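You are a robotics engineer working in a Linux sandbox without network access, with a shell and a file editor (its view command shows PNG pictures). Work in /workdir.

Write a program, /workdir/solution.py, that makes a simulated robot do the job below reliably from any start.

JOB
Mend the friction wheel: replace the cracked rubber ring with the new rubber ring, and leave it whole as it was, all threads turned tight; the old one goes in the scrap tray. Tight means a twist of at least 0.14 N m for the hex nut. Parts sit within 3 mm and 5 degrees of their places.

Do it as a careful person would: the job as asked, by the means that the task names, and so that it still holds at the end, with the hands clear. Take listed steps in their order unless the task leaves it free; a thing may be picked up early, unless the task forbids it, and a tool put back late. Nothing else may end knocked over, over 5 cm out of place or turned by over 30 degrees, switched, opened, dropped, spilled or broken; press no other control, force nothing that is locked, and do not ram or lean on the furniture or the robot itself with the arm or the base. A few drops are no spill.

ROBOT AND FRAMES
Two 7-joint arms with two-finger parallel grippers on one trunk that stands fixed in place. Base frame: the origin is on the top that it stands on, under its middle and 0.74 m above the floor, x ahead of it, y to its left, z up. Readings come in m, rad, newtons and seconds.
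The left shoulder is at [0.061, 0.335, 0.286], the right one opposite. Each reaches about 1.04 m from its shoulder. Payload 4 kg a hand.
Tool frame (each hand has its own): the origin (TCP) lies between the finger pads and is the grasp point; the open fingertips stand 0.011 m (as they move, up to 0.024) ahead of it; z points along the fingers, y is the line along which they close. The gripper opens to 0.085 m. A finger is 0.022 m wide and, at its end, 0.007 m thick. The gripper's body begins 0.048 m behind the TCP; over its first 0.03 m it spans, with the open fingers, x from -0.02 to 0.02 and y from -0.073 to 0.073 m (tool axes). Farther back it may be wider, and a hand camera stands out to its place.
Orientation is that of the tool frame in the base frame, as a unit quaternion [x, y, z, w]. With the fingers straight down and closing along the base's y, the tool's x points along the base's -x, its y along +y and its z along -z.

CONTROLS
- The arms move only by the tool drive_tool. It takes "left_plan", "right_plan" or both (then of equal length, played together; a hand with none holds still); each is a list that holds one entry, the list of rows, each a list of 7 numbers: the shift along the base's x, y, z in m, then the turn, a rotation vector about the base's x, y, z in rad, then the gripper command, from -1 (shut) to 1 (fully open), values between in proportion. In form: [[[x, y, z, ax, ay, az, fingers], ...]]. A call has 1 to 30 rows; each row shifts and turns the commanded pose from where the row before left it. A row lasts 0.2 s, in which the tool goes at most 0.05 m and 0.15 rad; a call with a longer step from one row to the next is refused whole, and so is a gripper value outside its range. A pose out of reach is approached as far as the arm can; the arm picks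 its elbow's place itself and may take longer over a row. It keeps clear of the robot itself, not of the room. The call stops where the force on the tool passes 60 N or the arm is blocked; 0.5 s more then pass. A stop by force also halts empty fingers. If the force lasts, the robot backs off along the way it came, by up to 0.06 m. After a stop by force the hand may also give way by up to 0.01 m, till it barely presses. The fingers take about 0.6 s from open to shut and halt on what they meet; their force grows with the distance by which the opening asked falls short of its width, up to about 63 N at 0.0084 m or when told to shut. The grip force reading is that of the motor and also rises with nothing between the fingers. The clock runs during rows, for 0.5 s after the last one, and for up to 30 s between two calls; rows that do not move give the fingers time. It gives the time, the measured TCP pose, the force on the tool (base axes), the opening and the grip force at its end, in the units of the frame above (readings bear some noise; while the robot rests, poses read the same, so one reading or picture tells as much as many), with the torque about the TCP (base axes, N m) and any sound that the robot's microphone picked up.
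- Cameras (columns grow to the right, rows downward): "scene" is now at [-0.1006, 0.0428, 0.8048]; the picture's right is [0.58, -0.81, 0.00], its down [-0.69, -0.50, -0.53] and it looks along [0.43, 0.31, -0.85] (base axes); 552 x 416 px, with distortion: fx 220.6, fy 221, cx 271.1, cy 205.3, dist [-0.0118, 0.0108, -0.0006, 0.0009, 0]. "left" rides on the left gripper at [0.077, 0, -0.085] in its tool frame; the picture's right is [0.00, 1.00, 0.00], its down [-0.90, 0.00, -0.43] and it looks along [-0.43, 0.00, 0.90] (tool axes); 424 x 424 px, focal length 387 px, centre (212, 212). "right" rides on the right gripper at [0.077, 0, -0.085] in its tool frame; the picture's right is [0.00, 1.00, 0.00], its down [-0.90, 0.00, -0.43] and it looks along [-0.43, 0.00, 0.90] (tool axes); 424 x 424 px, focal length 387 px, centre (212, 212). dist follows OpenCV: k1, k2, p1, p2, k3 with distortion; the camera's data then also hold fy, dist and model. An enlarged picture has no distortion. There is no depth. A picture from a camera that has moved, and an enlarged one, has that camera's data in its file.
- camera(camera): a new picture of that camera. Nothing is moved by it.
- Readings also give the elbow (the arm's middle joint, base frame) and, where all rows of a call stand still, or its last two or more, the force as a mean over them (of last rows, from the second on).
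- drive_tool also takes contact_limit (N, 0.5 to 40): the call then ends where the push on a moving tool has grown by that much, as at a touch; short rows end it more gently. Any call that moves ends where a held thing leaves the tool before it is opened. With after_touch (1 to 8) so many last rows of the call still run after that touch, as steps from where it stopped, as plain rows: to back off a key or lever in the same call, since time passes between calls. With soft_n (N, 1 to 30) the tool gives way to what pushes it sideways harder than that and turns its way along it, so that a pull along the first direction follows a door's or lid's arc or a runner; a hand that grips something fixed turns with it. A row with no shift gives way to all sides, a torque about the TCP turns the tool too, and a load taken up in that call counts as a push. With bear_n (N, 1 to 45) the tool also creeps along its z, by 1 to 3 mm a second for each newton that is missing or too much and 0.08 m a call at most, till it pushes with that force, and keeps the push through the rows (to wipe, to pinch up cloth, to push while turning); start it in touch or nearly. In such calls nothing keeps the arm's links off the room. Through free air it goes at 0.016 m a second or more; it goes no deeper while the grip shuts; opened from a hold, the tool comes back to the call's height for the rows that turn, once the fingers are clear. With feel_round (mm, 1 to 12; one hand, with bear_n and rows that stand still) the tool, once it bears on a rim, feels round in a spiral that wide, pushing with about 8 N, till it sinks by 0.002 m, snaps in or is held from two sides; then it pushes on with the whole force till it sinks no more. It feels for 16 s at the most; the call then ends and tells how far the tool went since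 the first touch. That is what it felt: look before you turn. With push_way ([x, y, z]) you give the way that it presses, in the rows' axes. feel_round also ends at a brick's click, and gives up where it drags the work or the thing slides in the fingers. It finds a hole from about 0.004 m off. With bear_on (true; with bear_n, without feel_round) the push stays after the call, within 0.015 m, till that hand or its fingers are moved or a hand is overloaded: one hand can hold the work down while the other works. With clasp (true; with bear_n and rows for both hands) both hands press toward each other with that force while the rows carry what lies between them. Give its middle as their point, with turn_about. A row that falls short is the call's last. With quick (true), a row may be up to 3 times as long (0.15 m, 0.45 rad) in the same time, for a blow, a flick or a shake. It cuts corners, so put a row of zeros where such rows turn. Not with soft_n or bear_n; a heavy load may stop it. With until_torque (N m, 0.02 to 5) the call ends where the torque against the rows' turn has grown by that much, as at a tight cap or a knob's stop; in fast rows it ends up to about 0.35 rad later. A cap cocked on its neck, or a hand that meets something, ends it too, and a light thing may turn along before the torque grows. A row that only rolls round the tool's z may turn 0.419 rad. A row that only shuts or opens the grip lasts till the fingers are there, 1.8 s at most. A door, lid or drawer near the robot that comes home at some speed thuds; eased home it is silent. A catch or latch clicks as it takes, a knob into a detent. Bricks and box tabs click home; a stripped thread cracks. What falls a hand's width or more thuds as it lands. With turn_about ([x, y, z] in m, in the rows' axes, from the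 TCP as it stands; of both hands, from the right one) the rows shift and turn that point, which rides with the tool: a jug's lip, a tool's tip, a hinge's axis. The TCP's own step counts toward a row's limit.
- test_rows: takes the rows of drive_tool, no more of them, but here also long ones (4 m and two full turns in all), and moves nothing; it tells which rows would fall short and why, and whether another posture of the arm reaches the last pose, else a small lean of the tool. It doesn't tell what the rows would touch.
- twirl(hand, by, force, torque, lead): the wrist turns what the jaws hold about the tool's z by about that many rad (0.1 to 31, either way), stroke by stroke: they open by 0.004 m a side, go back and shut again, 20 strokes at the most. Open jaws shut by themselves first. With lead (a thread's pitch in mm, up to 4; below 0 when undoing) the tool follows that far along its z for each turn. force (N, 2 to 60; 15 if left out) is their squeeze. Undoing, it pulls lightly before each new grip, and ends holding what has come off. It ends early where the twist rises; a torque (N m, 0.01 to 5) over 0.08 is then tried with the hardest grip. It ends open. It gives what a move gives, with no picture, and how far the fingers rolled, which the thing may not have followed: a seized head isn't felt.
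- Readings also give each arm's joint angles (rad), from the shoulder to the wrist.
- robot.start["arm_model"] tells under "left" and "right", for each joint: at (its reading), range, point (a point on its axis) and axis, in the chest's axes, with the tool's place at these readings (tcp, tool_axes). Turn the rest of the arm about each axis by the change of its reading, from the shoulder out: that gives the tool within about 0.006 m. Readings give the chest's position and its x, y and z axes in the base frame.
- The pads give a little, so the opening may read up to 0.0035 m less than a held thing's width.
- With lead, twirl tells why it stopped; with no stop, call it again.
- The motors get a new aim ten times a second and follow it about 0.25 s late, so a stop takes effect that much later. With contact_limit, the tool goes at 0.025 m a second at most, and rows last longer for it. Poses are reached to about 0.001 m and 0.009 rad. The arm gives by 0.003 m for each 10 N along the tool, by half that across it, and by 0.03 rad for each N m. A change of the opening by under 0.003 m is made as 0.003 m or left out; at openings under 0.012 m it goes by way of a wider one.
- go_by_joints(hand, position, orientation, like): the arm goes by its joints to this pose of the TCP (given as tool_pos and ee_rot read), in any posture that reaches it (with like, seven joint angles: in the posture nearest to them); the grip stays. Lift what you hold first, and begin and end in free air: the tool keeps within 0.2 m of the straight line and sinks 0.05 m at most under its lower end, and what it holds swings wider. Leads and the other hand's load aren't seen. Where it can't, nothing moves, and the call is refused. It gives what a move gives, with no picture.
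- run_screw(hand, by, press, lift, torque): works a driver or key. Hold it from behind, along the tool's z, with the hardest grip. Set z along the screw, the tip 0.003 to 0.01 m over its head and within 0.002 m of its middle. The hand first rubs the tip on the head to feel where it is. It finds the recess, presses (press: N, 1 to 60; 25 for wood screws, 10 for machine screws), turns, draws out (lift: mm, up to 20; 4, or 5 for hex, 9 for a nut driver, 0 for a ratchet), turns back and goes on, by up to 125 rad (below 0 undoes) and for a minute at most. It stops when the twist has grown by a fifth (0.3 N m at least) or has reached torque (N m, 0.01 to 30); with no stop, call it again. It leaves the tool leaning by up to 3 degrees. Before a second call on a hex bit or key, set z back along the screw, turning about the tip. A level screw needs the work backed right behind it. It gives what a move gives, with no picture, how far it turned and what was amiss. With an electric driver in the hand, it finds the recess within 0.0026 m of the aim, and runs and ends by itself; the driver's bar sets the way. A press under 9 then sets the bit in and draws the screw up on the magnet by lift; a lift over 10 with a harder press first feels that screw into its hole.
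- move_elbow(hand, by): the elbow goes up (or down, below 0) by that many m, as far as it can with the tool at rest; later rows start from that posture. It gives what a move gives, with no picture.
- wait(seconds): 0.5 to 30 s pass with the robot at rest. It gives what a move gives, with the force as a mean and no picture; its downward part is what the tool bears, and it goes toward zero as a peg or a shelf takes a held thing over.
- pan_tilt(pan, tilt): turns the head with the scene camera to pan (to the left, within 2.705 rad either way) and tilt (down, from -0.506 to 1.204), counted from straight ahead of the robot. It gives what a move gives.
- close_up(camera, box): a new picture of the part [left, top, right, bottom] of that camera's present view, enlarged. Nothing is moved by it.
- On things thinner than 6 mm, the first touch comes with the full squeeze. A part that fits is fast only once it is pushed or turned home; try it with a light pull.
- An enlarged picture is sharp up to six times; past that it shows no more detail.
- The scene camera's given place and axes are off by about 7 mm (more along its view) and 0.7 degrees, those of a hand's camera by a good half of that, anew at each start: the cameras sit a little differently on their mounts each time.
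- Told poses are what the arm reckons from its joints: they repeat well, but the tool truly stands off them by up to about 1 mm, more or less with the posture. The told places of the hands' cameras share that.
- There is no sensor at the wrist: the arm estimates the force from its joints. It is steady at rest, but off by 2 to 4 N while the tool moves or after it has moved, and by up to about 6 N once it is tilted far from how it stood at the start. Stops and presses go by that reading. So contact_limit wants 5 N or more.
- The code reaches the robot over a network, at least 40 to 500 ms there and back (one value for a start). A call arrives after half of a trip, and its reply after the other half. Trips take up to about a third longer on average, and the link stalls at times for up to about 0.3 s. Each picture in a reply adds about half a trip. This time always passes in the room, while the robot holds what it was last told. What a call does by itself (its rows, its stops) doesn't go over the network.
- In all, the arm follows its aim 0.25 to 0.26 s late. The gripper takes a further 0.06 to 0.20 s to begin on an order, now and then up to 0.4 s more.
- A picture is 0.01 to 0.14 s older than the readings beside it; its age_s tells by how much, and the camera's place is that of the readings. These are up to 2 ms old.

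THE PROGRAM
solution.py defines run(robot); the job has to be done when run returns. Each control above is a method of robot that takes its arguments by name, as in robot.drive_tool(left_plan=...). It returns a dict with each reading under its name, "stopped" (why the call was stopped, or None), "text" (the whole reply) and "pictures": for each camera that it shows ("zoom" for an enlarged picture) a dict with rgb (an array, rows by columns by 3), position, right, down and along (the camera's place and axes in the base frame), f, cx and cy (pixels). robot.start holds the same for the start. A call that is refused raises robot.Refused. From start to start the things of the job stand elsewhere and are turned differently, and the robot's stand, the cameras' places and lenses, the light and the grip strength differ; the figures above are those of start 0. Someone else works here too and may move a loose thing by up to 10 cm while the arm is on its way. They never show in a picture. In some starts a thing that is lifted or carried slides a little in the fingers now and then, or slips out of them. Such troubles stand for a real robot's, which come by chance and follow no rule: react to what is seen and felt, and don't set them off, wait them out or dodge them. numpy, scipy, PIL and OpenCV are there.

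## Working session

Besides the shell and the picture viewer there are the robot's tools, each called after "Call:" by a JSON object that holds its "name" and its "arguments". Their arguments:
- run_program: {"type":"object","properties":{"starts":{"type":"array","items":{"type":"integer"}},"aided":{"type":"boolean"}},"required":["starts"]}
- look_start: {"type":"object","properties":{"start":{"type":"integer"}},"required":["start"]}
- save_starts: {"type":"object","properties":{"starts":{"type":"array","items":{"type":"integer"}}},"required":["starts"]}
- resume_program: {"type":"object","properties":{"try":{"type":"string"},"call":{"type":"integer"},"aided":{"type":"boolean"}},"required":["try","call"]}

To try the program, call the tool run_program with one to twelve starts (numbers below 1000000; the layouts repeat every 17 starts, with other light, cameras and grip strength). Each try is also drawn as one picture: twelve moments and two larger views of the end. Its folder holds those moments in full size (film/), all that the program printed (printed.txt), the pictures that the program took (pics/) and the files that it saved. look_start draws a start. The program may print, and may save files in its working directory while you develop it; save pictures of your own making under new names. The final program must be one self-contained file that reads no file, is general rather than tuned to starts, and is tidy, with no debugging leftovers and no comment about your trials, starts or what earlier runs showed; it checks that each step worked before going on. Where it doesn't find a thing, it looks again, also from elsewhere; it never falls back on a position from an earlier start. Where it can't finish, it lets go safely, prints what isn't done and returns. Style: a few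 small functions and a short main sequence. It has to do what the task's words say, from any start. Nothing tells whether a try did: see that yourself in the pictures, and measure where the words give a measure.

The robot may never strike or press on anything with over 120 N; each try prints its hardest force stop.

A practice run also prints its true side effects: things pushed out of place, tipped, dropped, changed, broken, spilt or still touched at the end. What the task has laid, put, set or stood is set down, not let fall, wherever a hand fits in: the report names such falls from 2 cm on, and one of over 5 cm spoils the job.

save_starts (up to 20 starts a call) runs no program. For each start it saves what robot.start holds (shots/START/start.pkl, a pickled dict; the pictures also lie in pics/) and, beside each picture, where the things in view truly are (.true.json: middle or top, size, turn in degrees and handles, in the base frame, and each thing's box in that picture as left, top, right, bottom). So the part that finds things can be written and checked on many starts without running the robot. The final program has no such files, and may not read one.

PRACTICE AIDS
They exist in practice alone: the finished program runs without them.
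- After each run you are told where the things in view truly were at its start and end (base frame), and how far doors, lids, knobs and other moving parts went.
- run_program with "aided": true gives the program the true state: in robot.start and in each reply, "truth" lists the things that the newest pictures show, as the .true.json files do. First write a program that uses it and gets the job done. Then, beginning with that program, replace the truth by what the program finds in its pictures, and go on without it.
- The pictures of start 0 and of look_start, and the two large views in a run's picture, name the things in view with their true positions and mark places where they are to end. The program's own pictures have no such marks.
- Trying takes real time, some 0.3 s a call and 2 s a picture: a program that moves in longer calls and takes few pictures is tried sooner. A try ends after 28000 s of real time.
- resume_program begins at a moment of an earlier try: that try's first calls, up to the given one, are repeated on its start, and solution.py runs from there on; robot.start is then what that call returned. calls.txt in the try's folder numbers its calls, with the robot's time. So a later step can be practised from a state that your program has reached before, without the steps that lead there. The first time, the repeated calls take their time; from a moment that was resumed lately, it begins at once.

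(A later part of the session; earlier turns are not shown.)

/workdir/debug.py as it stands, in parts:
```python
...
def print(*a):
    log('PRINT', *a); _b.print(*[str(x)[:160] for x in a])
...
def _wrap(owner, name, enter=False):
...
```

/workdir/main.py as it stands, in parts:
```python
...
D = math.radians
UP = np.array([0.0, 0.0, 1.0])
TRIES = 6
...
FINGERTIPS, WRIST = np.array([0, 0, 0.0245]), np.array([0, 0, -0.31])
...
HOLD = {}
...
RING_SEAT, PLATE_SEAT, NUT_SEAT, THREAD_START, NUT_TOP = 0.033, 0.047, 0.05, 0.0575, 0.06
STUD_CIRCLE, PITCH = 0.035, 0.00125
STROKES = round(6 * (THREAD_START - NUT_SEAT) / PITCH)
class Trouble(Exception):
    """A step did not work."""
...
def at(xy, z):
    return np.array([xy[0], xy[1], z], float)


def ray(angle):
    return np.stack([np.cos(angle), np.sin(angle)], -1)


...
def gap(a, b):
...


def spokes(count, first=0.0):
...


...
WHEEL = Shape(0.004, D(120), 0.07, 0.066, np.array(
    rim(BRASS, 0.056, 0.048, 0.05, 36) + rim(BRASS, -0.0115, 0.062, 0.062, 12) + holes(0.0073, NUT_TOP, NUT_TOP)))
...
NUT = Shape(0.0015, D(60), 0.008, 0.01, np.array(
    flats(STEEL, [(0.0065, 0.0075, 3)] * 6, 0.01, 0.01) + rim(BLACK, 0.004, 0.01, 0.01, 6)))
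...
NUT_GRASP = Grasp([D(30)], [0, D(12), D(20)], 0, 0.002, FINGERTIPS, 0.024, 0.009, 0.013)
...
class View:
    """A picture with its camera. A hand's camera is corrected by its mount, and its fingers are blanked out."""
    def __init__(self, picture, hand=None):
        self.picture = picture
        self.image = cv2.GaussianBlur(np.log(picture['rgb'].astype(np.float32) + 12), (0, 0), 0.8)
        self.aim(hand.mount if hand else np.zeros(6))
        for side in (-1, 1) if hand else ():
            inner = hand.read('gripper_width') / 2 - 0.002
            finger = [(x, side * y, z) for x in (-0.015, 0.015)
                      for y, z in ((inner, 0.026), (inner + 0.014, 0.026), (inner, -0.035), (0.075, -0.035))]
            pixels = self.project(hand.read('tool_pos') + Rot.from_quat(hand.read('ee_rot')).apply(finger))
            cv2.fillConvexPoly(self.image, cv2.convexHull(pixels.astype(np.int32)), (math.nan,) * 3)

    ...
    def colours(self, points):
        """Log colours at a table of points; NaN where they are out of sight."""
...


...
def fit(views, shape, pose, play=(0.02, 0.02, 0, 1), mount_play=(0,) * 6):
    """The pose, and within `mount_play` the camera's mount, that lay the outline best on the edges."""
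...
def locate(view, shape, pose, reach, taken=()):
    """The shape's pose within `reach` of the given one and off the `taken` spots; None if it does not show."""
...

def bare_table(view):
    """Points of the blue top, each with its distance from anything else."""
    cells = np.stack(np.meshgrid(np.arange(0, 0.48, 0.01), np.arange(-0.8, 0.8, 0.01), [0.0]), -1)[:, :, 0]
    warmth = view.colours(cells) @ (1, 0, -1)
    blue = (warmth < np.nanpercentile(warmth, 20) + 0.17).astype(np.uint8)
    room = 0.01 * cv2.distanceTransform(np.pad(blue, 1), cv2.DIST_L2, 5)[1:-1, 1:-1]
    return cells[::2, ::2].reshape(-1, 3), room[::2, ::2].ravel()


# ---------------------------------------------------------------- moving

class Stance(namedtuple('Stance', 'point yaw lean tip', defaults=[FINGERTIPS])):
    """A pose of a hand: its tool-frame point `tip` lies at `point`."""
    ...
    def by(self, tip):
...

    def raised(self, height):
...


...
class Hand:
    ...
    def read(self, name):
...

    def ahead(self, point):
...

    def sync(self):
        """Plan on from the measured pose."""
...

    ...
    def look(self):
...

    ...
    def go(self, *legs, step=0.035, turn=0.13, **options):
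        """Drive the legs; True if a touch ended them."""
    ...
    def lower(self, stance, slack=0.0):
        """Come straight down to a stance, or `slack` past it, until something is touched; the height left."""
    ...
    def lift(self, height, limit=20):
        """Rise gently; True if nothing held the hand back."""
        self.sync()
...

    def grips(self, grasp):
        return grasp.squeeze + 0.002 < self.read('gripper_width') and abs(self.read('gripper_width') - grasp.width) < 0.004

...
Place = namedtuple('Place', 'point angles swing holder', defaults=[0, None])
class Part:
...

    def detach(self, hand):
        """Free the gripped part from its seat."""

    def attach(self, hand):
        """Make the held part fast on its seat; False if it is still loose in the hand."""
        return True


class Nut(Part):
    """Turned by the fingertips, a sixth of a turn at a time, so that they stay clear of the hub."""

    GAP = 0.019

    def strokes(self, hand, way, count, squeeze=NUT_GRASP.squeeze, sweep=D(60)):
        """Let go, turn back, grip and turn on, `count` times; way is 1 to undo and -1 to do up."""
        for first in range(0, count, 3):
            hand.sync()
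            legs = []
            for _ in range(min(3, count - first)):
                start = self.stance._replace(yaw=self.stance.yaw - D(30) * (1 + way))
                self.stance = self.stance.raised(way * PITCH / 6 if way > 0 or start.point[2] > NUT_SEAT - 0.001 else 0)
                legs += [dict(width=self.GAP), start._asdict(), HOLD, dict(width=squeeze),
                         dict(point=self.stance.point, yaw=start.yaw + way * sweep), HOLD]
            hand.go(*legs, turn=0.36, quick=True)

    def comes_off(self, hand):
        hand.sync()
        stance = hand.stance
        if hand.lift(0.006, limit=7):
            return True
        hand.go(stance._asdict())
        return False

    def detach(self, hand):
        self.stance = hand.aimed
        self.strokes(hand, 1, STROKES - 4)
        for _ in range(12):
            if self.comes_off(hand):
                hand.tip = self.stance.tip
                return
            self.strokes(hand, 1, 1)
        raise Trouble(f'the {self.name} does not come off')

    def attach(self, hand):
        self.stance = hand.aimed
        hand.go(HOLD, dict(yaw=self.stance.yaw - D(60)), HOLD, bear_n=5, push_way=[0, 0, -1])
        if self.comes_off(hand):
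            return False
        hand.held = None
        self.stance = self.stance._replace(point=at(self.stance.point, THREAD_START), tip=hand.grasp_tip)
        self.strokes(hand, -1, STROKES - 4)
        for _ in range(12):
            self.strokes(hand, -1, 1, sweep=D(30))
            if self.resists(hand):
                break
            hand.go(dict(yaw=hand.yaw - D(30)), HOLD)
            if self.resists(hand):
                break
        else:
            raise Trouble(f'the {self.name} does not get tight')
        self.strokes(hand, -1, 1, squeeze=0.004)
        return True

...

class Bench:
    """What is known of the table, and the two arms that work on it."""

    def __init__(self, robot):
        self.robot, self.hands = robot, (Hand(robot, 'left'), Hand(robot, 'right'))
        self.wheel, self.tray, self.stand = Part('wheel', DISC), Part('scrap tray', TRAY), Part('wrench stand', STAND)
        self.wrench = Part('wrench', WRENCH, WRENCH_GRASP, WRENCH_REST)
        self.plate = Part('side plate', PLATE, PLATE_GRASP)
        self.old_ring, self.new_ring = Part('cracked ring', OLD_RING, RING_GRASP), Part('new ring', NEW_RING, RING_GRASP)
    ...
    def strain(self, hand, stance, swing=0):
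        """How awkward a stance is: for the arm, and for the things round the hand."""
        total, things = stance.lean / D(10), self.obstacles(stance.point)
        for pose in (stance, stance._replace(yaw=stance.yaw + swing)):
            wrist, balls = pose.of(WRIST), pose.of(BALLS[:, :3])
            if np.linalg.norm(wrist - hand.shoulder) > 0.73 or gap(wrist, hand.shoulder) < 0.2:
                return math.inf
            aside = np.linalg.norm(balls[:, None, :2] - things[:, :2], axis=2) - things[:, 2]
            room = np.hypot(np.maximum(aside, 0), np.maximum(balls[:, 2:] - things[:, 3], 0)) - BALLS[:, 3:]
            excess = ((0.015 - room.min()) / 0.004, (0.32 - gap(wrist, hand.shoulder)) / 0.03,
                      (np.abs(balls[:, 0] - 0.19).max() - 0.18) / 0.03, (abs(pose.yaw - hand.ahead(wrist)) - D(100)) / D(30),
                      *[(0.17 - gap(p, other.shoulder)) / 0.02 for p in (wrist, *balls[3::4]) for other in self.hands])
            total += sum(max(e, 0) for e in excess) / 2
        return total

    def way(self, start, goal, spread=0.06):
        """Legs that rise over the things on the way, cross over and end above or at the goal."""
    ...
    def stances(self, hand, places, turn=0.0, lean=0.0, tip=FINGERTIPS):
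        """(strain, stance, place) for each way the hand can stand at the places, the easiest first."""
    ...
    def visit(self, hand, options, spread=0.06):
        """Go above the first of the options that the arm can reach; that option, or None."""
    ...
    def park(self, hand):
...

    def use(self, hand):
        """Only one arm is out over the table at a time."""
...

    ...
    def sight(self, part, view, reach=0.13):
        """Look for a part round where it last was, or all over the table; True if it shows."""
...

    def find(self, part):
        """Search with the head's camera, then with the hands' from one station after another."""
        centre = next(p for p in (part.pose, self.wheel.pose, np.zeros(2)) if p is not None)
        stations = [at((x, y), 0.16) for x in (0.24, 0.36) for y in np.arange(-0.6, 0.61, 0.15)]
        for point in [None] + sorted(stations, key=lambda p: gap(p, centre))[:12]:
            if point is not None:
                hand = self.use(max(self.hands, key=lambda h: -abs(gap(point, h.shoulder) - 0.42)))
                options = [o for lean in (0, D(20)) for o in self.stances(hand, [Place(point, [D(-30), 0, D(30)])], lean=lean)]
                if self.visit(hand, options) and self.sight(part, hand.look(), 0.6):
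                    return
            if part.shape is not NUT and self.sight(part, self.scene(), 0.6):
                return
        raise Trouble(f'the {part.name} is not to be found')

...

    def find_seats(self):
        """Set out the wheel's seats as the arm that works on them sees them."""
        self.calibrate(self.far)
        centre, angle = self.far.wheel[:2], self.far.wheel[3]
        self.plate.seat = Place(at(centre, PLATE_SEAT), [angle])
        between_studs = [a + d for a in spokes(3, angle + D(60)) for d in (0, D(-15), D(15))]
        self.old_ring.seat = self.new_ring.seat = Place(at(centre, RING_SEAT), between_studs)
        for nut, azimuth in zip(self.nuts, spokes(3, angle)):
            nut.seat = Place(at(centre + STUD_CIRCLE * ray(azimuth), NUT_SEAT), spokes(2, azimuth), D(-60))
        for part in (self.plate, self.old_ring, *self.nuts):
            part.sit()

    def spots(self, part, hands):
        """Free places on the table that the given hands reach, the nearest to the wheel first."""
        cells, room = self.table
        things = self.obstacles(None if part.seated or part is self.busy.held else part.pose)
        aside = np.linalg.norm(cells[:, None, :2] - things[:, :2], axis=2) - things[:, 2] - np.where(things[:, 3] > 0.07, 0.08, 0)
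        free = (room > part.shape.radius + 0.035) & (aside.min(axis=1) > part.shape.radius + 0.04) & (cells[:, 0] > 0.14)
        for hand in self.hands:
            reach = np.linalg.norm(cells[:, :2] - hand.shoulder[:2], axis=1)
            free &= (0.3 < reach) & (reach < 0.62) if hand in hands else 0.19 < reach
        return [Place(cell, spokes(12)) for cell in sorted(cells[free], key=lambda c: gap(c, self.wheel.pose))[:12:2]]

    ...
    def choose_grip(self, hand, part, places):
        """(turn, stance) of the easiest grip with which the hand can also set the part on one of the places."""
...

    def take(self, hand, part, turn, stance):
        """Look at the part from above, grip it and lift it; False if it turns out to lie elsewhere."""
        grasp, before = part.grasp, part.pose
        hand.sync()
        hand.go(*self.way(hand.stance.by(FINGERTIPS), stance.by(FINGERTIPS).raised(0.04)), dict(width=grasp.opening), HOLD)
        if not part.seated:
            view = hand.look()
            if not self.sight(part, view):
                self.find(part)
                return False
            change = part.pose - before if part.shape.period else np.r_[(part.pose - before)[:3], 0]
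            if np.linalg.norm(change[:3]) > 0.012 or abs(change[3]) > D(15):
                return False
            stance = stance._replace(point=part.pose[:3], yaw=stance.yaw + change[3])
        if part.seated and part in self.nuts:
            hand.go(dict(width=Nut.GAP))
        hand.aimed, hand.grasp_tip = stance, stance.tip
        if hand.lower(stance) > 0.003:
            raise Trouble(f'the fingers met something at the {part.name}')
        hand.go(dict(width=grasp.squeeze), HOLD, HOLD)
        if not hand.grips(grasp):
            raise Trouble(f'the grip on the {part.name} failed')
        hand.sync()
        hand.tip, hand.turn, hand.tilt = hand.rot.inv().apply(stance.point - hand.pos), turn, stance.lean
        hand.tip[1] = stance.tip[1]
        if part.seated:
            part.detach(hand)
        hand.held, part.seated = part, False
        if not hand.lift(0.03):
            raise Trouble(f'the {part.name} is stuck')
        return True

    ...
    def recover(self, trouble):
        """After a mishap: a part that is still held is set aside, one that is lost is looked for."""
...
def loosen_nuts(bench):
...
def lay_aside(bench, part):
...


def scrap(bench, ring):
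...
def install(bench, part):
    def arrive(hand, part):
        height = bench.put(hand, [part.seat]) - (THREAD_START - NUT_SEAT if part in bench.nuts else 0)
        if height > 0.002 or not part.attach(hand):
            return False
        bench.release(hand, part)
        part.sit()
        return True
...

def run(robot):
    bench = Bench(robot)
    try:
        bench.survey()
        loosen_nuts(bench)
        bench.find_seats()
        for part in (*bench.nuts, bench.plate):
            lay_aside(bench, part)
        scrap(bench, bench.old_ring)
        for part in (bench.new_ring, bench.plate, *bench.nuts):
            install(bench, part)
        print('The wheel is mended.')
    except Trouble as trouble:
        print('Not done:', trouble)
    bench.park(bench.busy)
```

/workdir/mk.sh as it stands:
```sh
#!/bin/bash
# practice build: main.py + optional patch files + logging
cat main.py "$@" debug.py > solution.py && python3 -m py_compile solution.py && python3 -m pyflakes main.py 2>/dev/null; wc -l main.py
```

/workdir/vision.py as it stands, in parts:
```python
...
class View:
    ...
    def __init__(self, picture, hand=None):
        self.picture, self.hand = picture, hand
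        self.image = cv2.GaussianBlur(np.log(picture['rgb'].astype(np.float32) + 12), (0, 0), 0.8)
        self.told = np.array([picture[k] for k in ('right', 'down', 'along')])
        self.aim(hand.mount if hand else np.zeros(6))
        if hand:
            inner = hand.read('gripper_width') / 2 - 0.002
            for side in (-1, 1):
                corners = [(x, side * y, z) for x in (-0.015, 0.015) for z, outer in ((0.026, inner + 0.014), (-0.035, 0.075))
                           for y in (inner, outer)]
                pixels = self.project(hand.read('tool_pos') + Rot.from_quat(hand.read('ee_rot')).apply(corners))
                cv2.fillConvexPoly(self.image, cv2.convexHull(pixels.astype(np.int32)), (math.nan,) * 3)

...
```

```bash
cd /workdir && python3 - <<'E'
s=open('main.py').read()
def rep(a,b,n=1):
    global s
    assert s.count(a)>=1,a
    s=s.replace(a,b)
def between(a,b,new):
    global s
    i=s.index(a); j=s.index(b,i); s=s[:i]+new+s[j:]

between('def bare_table(view):','# ---------------------------------------------------------------- moving','''def bare_table(views):
    """Points of the blue top, each with its distance from anything else."""
    cells = np.stack(np.meshgrid(np.arange(0, 0.48, 0.01), np.arange(-0.8, 0.8, 0.01), [0.0]), -1)[:, :, 0]
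    warmths = [view.colours(cells) @ (1, 0, -1) for view in views]
    blue = np.any([warmth < np.nanpercentile(warmth, 20) + 0.2 for warmth in warmths], axis=0).astype(np.uint8)
    room = 0.01 * cv2.distanceTransform(np.pad(blue, 1), cv2.DIST_L2, 5)[1:-1, 1:-1]
    return cells[::2, ::2].reshape(-1, 3), room[::2, ::2].ravel()


''')
between('class Nut(Part):','class Bench:','''class Nut(Part):
    """Turned by the fingertips, a sixth of a turn at a stroke, so that they stay clear of the hub."""

    GAP = 0.019
    undone = 0

    def strokes(self, hand, stance, way, count, squeeze=NUT_GRASP.squeeze, sweep=D(60)):
        """Let go, turn back, grip and turn on, `count` times; way is 1 to undo and -1 to do up."""
        start = stance._replace(yaw=stance.yaw - D(30) * (1 + way))
        for first in range(0, count, 3):
            legs = []
            for _ in range(min(3, count - first)):
                before, self.undone = self.undone, max(self.undone + way, 0)
                legs += [dict(width=self.GAP), start.raised(before * PITCH / 6)._asdict(), HOLD, dict(width=squeeze),
                         dict(point=start.point + UP * self.undone * PITCH / 6, yaw=start.yaw + way * sweep), HOLD]
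            hand.sync()
            hand.go(*legs, turn=0.36, quick=True)

    def detach(self, hand, stance):
        self.strokes(hand, stance, 1, STROKES - 4 - self.undone)
        while self.undone < STROKES + 8:
            if hand.comes_free():
                hand.tip = stance.tip
                return
            self.strokes(hand, stance, 1, 1)
        raise Trouble(f'{self.name} does not come off')

    def attach(self, hand, stance):
        hand.go(HOLD, dict(yaw=stance.yaw - D(60)), HOLD, bear_n=5, push_way=[0, 0, -1])
        self.undone = STROKES
        return not hand.comes_free()

    def tighten(self, hand, stance):
        """Run the nut down until it wedges the fingers apart, then finish with the hardest grip."""
        self.strokes(hand, stance, -1, self.undone - 4)
        for _ in range(12):
            self.strokes(hand, stance, -1, 1, sweep=D(30))
            if hand.read('gripper_width') < NUT_GRASP.width + 0.0008:
                hand.go(dict(yaw=stance.yaw - D(60)), HOLD)
            if hand.read('gripper_width') >= NUT_GRASP.width + 0.0008:
                return self.strokes(hand, stance, -1, 1, squeeze=0.004)
        raise Trouble(f'{self.name} does not get tight')


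''')
rep('''    def detach(self, hand):
        """Free''','''    def detach(self, hand, stance):
        """Free''')
rep('''    def attach(self, hand):
        """Make''','''    def attach(self, hand, stance):
        """Make''')
rep('''    def grips(self, grasp):''','''    def comes_free(self):
        """Pull lightly at what the fingers hold, and go back if it stays."""
        self.sync()
        stance = self.stance
        free = self.lift(0.006, limit=7)
        if not free:
            self.go(stance._asdict())
        return free

    def grips(self, grasp):''')
rep("if np.linalg.norm(wrist - hand.shoulder) > 0.73 or gap(wrist, hand.shoulder) < 0.2:","if not 0.25 < np.linalg.norm(wrist - hand.shoulder) < 0.73:")
between('    def find(self, part):','    def find_seats','''    def look_at(self, hand, point, yaws, distance):
        """A view of a point from the easiest stance; None if the arm gets to none."""
        place = Place(point, yaws)
        options = [(strain, stance.by(FINGERTIPS), place) for lean in (0, D(15), D(25))
                   for strain, stance, _ in self.stances(self.use(hand), [place], lean=lean, tip=UP * distance)]
        return hand.look() if self.visit(hand, sorted(options, key=lambda o: o[0])) else None

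    def find(self, *parts):
        """Search with the head's camera, then with the hands' from one station after another."""
        middle = self.wheel.pose if self.wheel.pose is not None else np.zeros(2)
        first = parts[0].pose if parts[0].pose is not None else self.near.home.point
        stations = [at((x, middle[1] + y), 0.03) for x in (0.12, 0.3) for y in np.linspace(-0.36, 0.36, 5)]
        for point in [None] + sorted(stations, key=lambda p: gap(p, first)):
            if point is None:
                view = self.scene()
            else:
                view = self.look_at(self.hands[int(point[1] < 0)], point, spokes(12), 0.18)
            parts = [p for p in parts if not (view and (view.hand or p.shape is not NUT) and self.sight(p, view, 0.6))]
            if not parts:
                return
        raise Trouble(f'{parts[0].name} is not to be found')

    def calibrate(self, hand):
        """Look at the wheel from several sides: that gives its pose and the camera's mount for this arm."""
        views, pose = [], self.wheel.pose
        for offset, distance in ((-60, 0.09), (-20, 0.12), (20, 0.09), (60, 0.12), (0, 0.08), (90, 0.09), (-90, 0.09)):
            view = len(views) < 4 and self.look_at(hand, at(pose, NUT_SEAT), [self.near.ahead(pose[:3]) + D(offset)], distance)
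            found = locate(view, WHEEL, pose, 0.05) if view else None
            if found is not None:
                views, pose = views + [view], found
        if len(views) < 2:
            raise Trouble(f'the {hand.side} hand cannot get a good look at the wheel')
        hand.wheel = self.wheel.pose = fit(views, WHEEL, pose, (0.02, 0.02, 0.0003, 1), (0.004,) * 3 + (0.007,) * 3)
        hand.mount = views[0].mount

    def survey(self):
        """Draw the arms aside and find everything."""
        scenes = [View(self.robot.start['pictures']['scene'])]
        side = self.wheel.pose[1] if self.sight(self.wheel, scenes[0]) else 0.0
        self.near, self.far = self.hands if side > 0 else self.hands[::-1]
        for hand, azimuth, reach in ((self.near, D(30) + 2.4 * abs(side), 0.36), (self.far, 0, 0.29)):
            hand.home = Stance(at(hand.shoulder[:2] + reach * ray(hand.sign * azimuth), 0.17), 0, 0)
            hand.go(dict(point=np.minimum(hand.point, (0.34, 1, 1))), dict(point=at(hand.home.point, hand.point[2]), yaw=0))
            self.park(hand)
        scenes.append(self.scene())
        self.find(self.wheel)
        seen = self.wheel.pose
        self.calibrate(self.near)
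        for scene in scenes:
            scene.position = scene.position + at(self.wheel.pose - seen, 0)
        self.table = bare_table(scenes)
        hidden = [p for p in (self.tray, self.new_ring, self.wrench) if not any(self.sight(p, scene) for scene in scenes)]
        if hidden:
            self.find(*hidden)

''')
rep("        self.picture = picture\n","        self.picture, self.hand = picture, hand\n")
rep("free &= (0.3 < reach) & (reach < 0.62) if hand in hands else 0.19 < reach","free &= (0.28 < reach) & (reach < 0.67) if hand in hands else 0.19 < reach")
rep("hand.aimed, hand.grasp_tip = stance, stance.tip\n        if hand.lower(stance) > 0.003:","if hand.lower(stance.raised(part.undone * PITCH / 6 if part.seated and part in self.nuts else 0)) > 0.003:")
rep("part.detach(hand)","part.detach(hand, stance)")
rep("if height > 0.002 or not part.attach(hand):","if height > 0.002 or not part.attach(hand, hand.aimed):")
between('def run(robot):',"        print('The wheel","""def tighten(bench, nut):
    hand = bench.far
    for _ in range(TRIES):
        try:
            grip = bench.choose_grip(bench.use(hand), nut, [nut.seat])
            if grip:
                bench.hover(hand, grip[1], Nut.GAP)
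                hand.lower(grip[1].raised(nut.undone * PITCH / 6))
                nut.tighten(hand, grip[1])
                hand.let_go(Nut.GAP)
                return
        except Trouble as trouble:
            bench.recover(trouble)
    raise Trouble(f'{nut.name} could not be tightened')


def run(robot):
    bench = Bench(robot)
    try:
        bench.survey()
        loosen_nuts(bench)
        bench.find_seats()
        for part in (*bench.nuts, bench.plate):
            lay_aside(bench, part)
        scrap(bench, bench.old_ring)
        for part in (bench.new_ring, bench.plate, *bench.nuts):
            install(bench, part)
        for nut in bench.nuts:
            tighten(bench, nut)
""")
rep('''        hand.sync()
        hand.go(*self.way(hand.stance.by(FINGERTIPS), stance.by(FINGERTIPS).raised(0.04)), dict(width=grasp.opening), HOLD)
''','''        self.hover(hand, stance, Nut.GAP if part.seated and part in self.nuts else grasp.opening)
''')
rep('''        if part.seated and part in self.nuts:
            hand.go(dict(width=Nut.GAP))
''','')
rep('''    def take(self, hand, part, turn, stance):''','''    def hover(self, hand, stance, width):
        hand.sync()
        hand.go(*self.way(hand.stance.by(FINGERTIPS), stance.by(FINGERTIPS).raised(0.04)), dict(width=width), HOLD)

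    def take(self, hand, part, turn, stance):''')
rep('''        hand.held = None
        hand.sync()
        hand.go(dict(width=Nut.GAP if part in self.nuts else part.grasp.opening), HOLD)
        hand.tip = FINGERTIPS
        hand.go(dict(point=hand.point + UP * 0.05), HOLD, step=0.015)
''','''        hand.let_go(Nut.GAP if part in self.nuts else part.grasp.opening)
''')
rep('''    def grips(self, grasp):''','''    def let_go(self, width):
        self.sync()
        self.held, self.tip = None, FINGERTIPS
        self.go(dict(width=width), HOLD, HOLD, dict(point=self.point + UP * 0.05), HOLD, step=0.015)

    def grips(self, grasp):''')
open('main.py','w').write(s)
E
cat >> debug.py <<'E'
_wrap(Nut, 'tighten', True)
_bt = bare_table
def bare_table(views):
    cells, room = _bt(views); _pk.dump((cells, room), open('table.pkl', 'wb')); return cells, room
E
./mk.sh
```

```text
881 main.py
```

Call:
{"name": "run_program", "arguments": {"starts": [34,35,36,38,40,44,46,47], "aided": true}}

```text
start 34: the program ran to its end; ended at 124 s after 55 calls; force stops 0; side effects: fw block was pushed out of place; picture: runs/025_start34/film.png
truly, at the start (base frame, m): new rubber ring middle [0.259, 0.083, 0.007], turned 17.0 degrees; side plate middle [0.2, 0.28, 0.056], turned 90.0 degrees; cracked rubber ring middle [0.2, 0.28, 0.04], turned 90.0 degrees; scrap tray middle [0.24, 0.617, 0.015], turned 74.0 degrees
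truly, at the end (base frame, m): new rubber ring middle [0.259, 0.083, 0.007], turned 17.0 degrees; side plate middle [0.2, 0.28, 0.056], turned 90.0 degrees; hex nut middle [0.165, 0.28, 0.055], turned 91.0 degrees; hex nut middle [0.218, 0.25, 0.055], turned 90.0 degrees; hex nut middle [0.218, 0.31, 0.055], turned 90.0 degrees; cracked rubber ring middle [0.2, 0.28, 0.04], turned 90.0 degrees; scrap top [0.249, 0.627, 0.004], turned 71.0 degrees; scrap tray middle [0.249, 0.627, 0.015], turned 71.0 degrees; socket wrench middle [0.061, 0.684, 0.051], turned 172.0 degrees; wrench stand middle [0.113, 0.534, 0.019], turned 86.0 degrees
Trying again: the left arm stopped: stopped in row 2 (left hand): it sank and bears again, or is held from two sides; the commanded pose is now the measured one
Not done: the left arm stopped: stopped in row 2 (left hand): it sank and bears again, or is held from two sides; the commanded pose is now the measured one

start 35: the program ran to its end; ended at 397 s after 159 calls; force stops 0; side effects: none; picture: runs/025_start35/film.png
truly, at the start (base frame, m): new rubber ring middle [0.243, -0.515, 0.007], turned 154.0 degrees; side plate middle [0.2, -0.27, 0.056], turned 90.0 degrees; cracked rubber ring middle [0.2, -0.27, 0.04], turned 90.0 degrees; scrap top [0.255, -0.07, 0.004], turned 65.0 degrees; scrap tray middle [0.255, -0.07, 0.015], turned 65.0 degrees
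truly, at the end (base frame, m): new rubber ring middle [0.243, -0.515, 0.007], turned 154.0 degrees; side plate middle [0.2, -0.27, 0.056], turned 90.0 degrees; hex nut middle [0.165, -0.27, 0.055], turned 141.0 degrees; hex nut middle [0.217, -0.3, 0.061], turned 0.0 degrees; hex nut middle [0.217, -0.24, 0.055], turned 136.0 degrees; cracked rubber ring middle [0.2, -0.27, 0.04], turned 90.0 degrees; scrap top [0.255, -0.07, 0.004], turned 65.0 degrees; leaflet middle [-0.1, -0.422, 0.133], turned 92.0 degrees
Trying again: nut 1 does not come off
Trying again: nut 1 does not come off
Trying again: nut 1 does not come off
Trying again: nut 1 does not come off
Trying again: nut 1 does not come off
Trying again: nut 1 does not come off
Not done: the nut 1 could not be put in its place

start 36: the program ran to its end; ended at 51 s after 33 calls; force stops 0; side effects: none; picture: runs/025_start36/film.png
truly, at the start (base frame, m): new rubber ring middle [0.248, -0.514, 0.007], turned 108.0 degrees; side plate middle [0.2, -0.32, 0.056], turned 90.0 degrees; hex nut middle [0.165, -0.32, 0.055], turned 90.0 degrees; hex nut middle [0.217, -0.35, 0.055], turned 90.0 degrees; cracked rubber ring middle [0.2, -0.32, 0.04], turned 90.0 degrees; scrap top [0.278, -0.074, 0.004], turned 113.0 degrees; scrap tray middle [0.278, -0.074, 0.015], turned 113.0 degrees
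truly, at the end (base frame, m): new rubber ring middle [0.248, -0.514, 0.007], turned 108.0 degrees; side plate middle [0.2, -0.32, 0.056], turned 90.0 degrees; hex nut middle [0.165, -0.32, 0.055], turned 90.0 degrees; hex nut middle [0.217, -0.35, 0.055], turned 90.0 degrees; hex nut middle [0.217, -0.29, 0.055], turned 90.0 degrees; cracked rubber ring middle [0.2, -0.32, 0.04], turned 90.0 degrees; scrap top [0.278, -0.074, 0.004], turned 113.0 degrees
Trying again: the wrench is out of reach
CRASH Refused('1.1952941176470584 is not a number from -1 to 1')

start 38: the program ran to its end; ended at 450 s after 170 calls; force stops 0; side effects: none; picture: runs/025_start38/film.png
truly, at the start (base frame, m): new rubber ring middle [0.19, -0.375, 0.007], turned -178.0 degrees; side plate middle [0.2, -0.22, 0.056], turned 90.0 degrees; cracked rubber ring middle [0.2, -0.22, 0.04], turned 90.0 degrees; scrap top [0.302, -0.017, 0.004], turned 93.0 degrees; scrap tray middle [0.302, -0.017, 0.015], turned 93.0 degrees
truly, at the end (base frame, m): new rubber ring middle [0.19, -0.375, 0.007], turned -178.0 degrees; side plate middle [0.2, -0.22, 0.056], turned 90.0 degrees; hex nut middle [0.165, -0.22, 0.055], turned 158.0 degrees; hex nut middle [0.217, -0.25, 0.059], turned 154.0 degrees; hex nut middle [0.217, -0.19, 0.055], turned 158.0 degrees; cracked rubber ring middle [0.2, -0.22, 0.04], turned 90.0 degrees; scrap top [0.302, -0.017, 0.004], turned 93.0 degrees; scrap tray middle [0.302, -0.017, 0.015], turned 93.0 degrees
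Trying again: the left arm stopped: stopped in row 9 (left hand): the held thing left the tool; the commanded pose is now the measured one
Trying again: the grip on the nut 1 failed
Trying again: the grip on the nut 1 failed
Trying again: the grip on the nut 1 failed
Trying again: the grip on the nut 1 failed
Trying again: the grip on the nut 1 failed
Not done: the nut 1 could not be put in its place

start 40: the program ran to its end; ended at 399 s after 159 calls; force stops 0; side effects: none; picture: runs/025_start40/film.png
truly, at the start (base frame, m): new rubber ring middle [0.315, 0.055, 0.007], turned 58.0 degrees; side plate middle [0.15, 0.13, 0.056], turned 90.0 degrees; cracked rubber ring middle [0.15, 0.13, 0.04], turned 90.0 degrees; scrap top [0.234, 0.346, 0.004], turned 86.0 degrees
truly, at the end (base frame, m): new rubber ring middle [0.315, 0.055, 0.007], turned 58.0 degrees; side plate middle [0.15, 0.13, 0.056], turned 90.0 degrees; cracked rubber ring middle [0.15, 0.13, 0.04], turned 90.0 degrees; scrap top [0.234, 0.346, 0.004], turned 86.0 degrees; scrap tray middle [0.234, 0.346, 0.015], turned 86.0 degrees
Trying again: the right arm stopped: stopped in row 5 (right hand): the held thing left the tool; the commanded pose is now the measured one
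Trying again: the right arm stopped: stopped in row 1 (right hand): the held thing left the tool; the commanded pose is now the measured one
Trying again: the right arm stopped: stopped in row 10 (right hand): the held thing left the tool; the commanded pose is now the measured one
Trying again: the right arm stopped: stopped in row 9 (right hand): the held thing left the tool; the commanded pose is now the measured one
Trying again: nut 1 does not come off
Trying again: nut 1 does not come off
Not done: the nut 1 could not be put in its place

start 44: the program ran to its end; ended at 403 s after 165 calls; force stops 0; side effects: none; picture: runs/025_start44/film.png
truly, at the start (base frame, m): new rubber ring middle [0.208, 0.237, 0.007], turned 96.0 degrees; side plate middle [0.15, 0.07, 0.056], turned -90.0 degrees; cracked rubber ring middle [0.15, 0.07, 0.04], turned -90.0 degrees; scrap top [0.07, -0.179, 0.004], turned -88.0 degrees; leaflet middle [0.449, 0.081, 0.133], turned -88.0 degrees; gearbox oil bottle middle [0.579, 0.4, 0.528], turned -107.0 degrees; socket wrench middle [0.255, -0.139, 0.057], turned -63.0 degrees; wrench stand middle [0.255, -0.139, 0.019], turned -63.0 degrees
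truly, at the end (base frame, m): new rubber ring middle [0.208, 0.237, 0.007], turned 96.0 degrees; side plate middle [0.15, 0.07, 0.056], turned -90.0 degrees; cracked rubber ring middle [0.15, 0.07, 0.04], turned -90.0 degrees; scrap top [0.07, -0.179, 0.004], turned -88.0 degrees; socket wrench middle [0.256, -0.138, 0.057], turned -64.0 degrees; wrench stand middle [0.255, -0.139, 0.019], turned -63.0 degrees; scrap tray middle [0.07, -0.179, 0.015], turned -88.0 degrees; gearbox oil bottle middle [0.579, 0.4, 0.528], turned -107.0 degrees; leaflet middle [0.449, 0.081, 0.133], turned -88.0 degrees
Trying again: the right arm stopped: stopped in row 7 (right hand): the held thing left the tool; the commanded pose is now the measured one
Trying again: the grip on the nut 1 failed
Trying again: the right arm stopped: stopped in row 10 (right hand): the held thing left the tool; the commanded pose is now the measured one
Trying again: nut 1 does not come off
Trying again: nut 1 does not come off
Trying again: nut 1 does not come off
Not done: the nut 1 could not be put in its place

start 46: the program ran to its end; ended at 392 s after 157 calls; force stops 0; side effects: none; picture: runs/025_start46/film.png
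truly, at the start (base frame, m): new rubber ring middle [0.309, -0.401, 0.007], turned 178.0 degrees; side plate middle [0.2, -0.22, 0.056], turned 90.0 degrees; cracked rubber ring middle [0.2, -0.22, 0.04], turned 90.0 degrees; scrap top [0.288, 0.053, 0.004], turned 115.0 degrees; scrap tray middle [0.288, 0.053, 0.015], turned 115.0 degrees
truly, at the end (base frame, m): new rubber ring middle [0.309, -0.401, 0.007], turned 178.0 degrees; side plate middle [0.2, -0.22, 0.056], turned 90.0 degrees; hex nut middle [0.165, -0.22, 0.055], turned 156.0 degrees; hex nut middle [0.218, -0.25, 0.06], turned 60.0 degrees; hex nut middle [0.218, -0.19, 0.055], turned 157.0 degrees; cracked rubber ring middle [0.2, -0.22, 0.04], turned 90.0 degrees; scrap top [0.288, 0.053, 0.004], turned 115.0 degrees; scrap tray middle [0.288, 0.053, 0.015], turned 115.0 degrees
Trying again: the left arm stopped: stopped in row 4 (left hand): the held thing left the tool; the commanded pose is now the measured one
Trying again: nut 1 does not come off
Trying again: nut 1 does not come off
Trying again: nut 1 does not come off
Trying again: nut 1 does not come off
Trying again: nut 1 does not come off
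Not done: the nut 1 could not be put in its place

start 47: the program ran to its end; ended at 599 s after 208 calls; force stops 0; side effects: none; picture: runs/025_start47/film.png
truly, at the start (base frame, m): new rubber ring middle [0.198, 0.299, 0.007], turned -74.0 degrees; side plate middle [0.15, 0.07, 0.056], turned -90.0 degrees; cracked rubber ring middle [0.15, 0.07, 0.04], turned -90.0 degrees; scrap top [0.038, -0.167, 0.004], turned -87.0 degrees; socket wrench middle [0.248, -0.062, 0.057], turned -94.0 degrees; auger grease tin middle [0.579, 0.53, 0.463], turned -89.0 degrees; gearbox oil bottle middle [0.579, 0.4, 0.528], turned -107.0 degrees; leaflet middle [0.454, 0.241, 0.133], turned -99.0 degrees; wrench stand middle [0.248, -0.062, 0.019], turned -94.0 degrees
truly, at the end (base frame, m): new rubber ring middle [0.198, 0.299, 0.007], turned -74.0 degrees; side plate middle [0.15, 0.069, 0.056], turned -90.0 degrees; hex nut middle [0.239, 0.159, 0.005], turned -30.0 degrees; hex nut middle [0.132, 0.1, 0.056], turned -87.0 degrees; hex nut middle [0.132, 0.04, 0.055], turned 0.0 degrees; cracked rubber ring middle [0.15, 0.07, 0.04], turned -90.0 degrees; scrap top [0.038, -0.167, 0.004], turned -87.0 degrees; socket wrench middle [0.248, -0.062, 0.057], turned -94.0 degrees; wrench stand middle [0.248, -0.062, 0.019], turned -94.0 degrees; leaflet middle [0.454, 0.241, 0.133], turned -99.0 degrees; auger grease tin middle [0.579, 0.53, 0.463], turned -89.0 degrees; scrap tray middle [0.038, -0.167, 0.015], turned -87.0 degrees; chute slick can middle [0.579, -0.45, 0.514], turned -106.0 degrees; gearbox oil bottle middle [0.579, 0.4, 0.528], turned -107.0 degrees
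Trying again: the right arm stopped: stopped in row 9 (right hand): the held thing left the tool; the commanded pose is now the measured one
Trying again: the grip on the nut 2 failed
Trying again: the grip on the nut 2 failed
Trying again: the grip on the nut 2 failed
Trying again: the grip on the nut 2 failed
Trying again: the grip on the nut 2 failed
Not done: the nut 2 could not be put in its place
```

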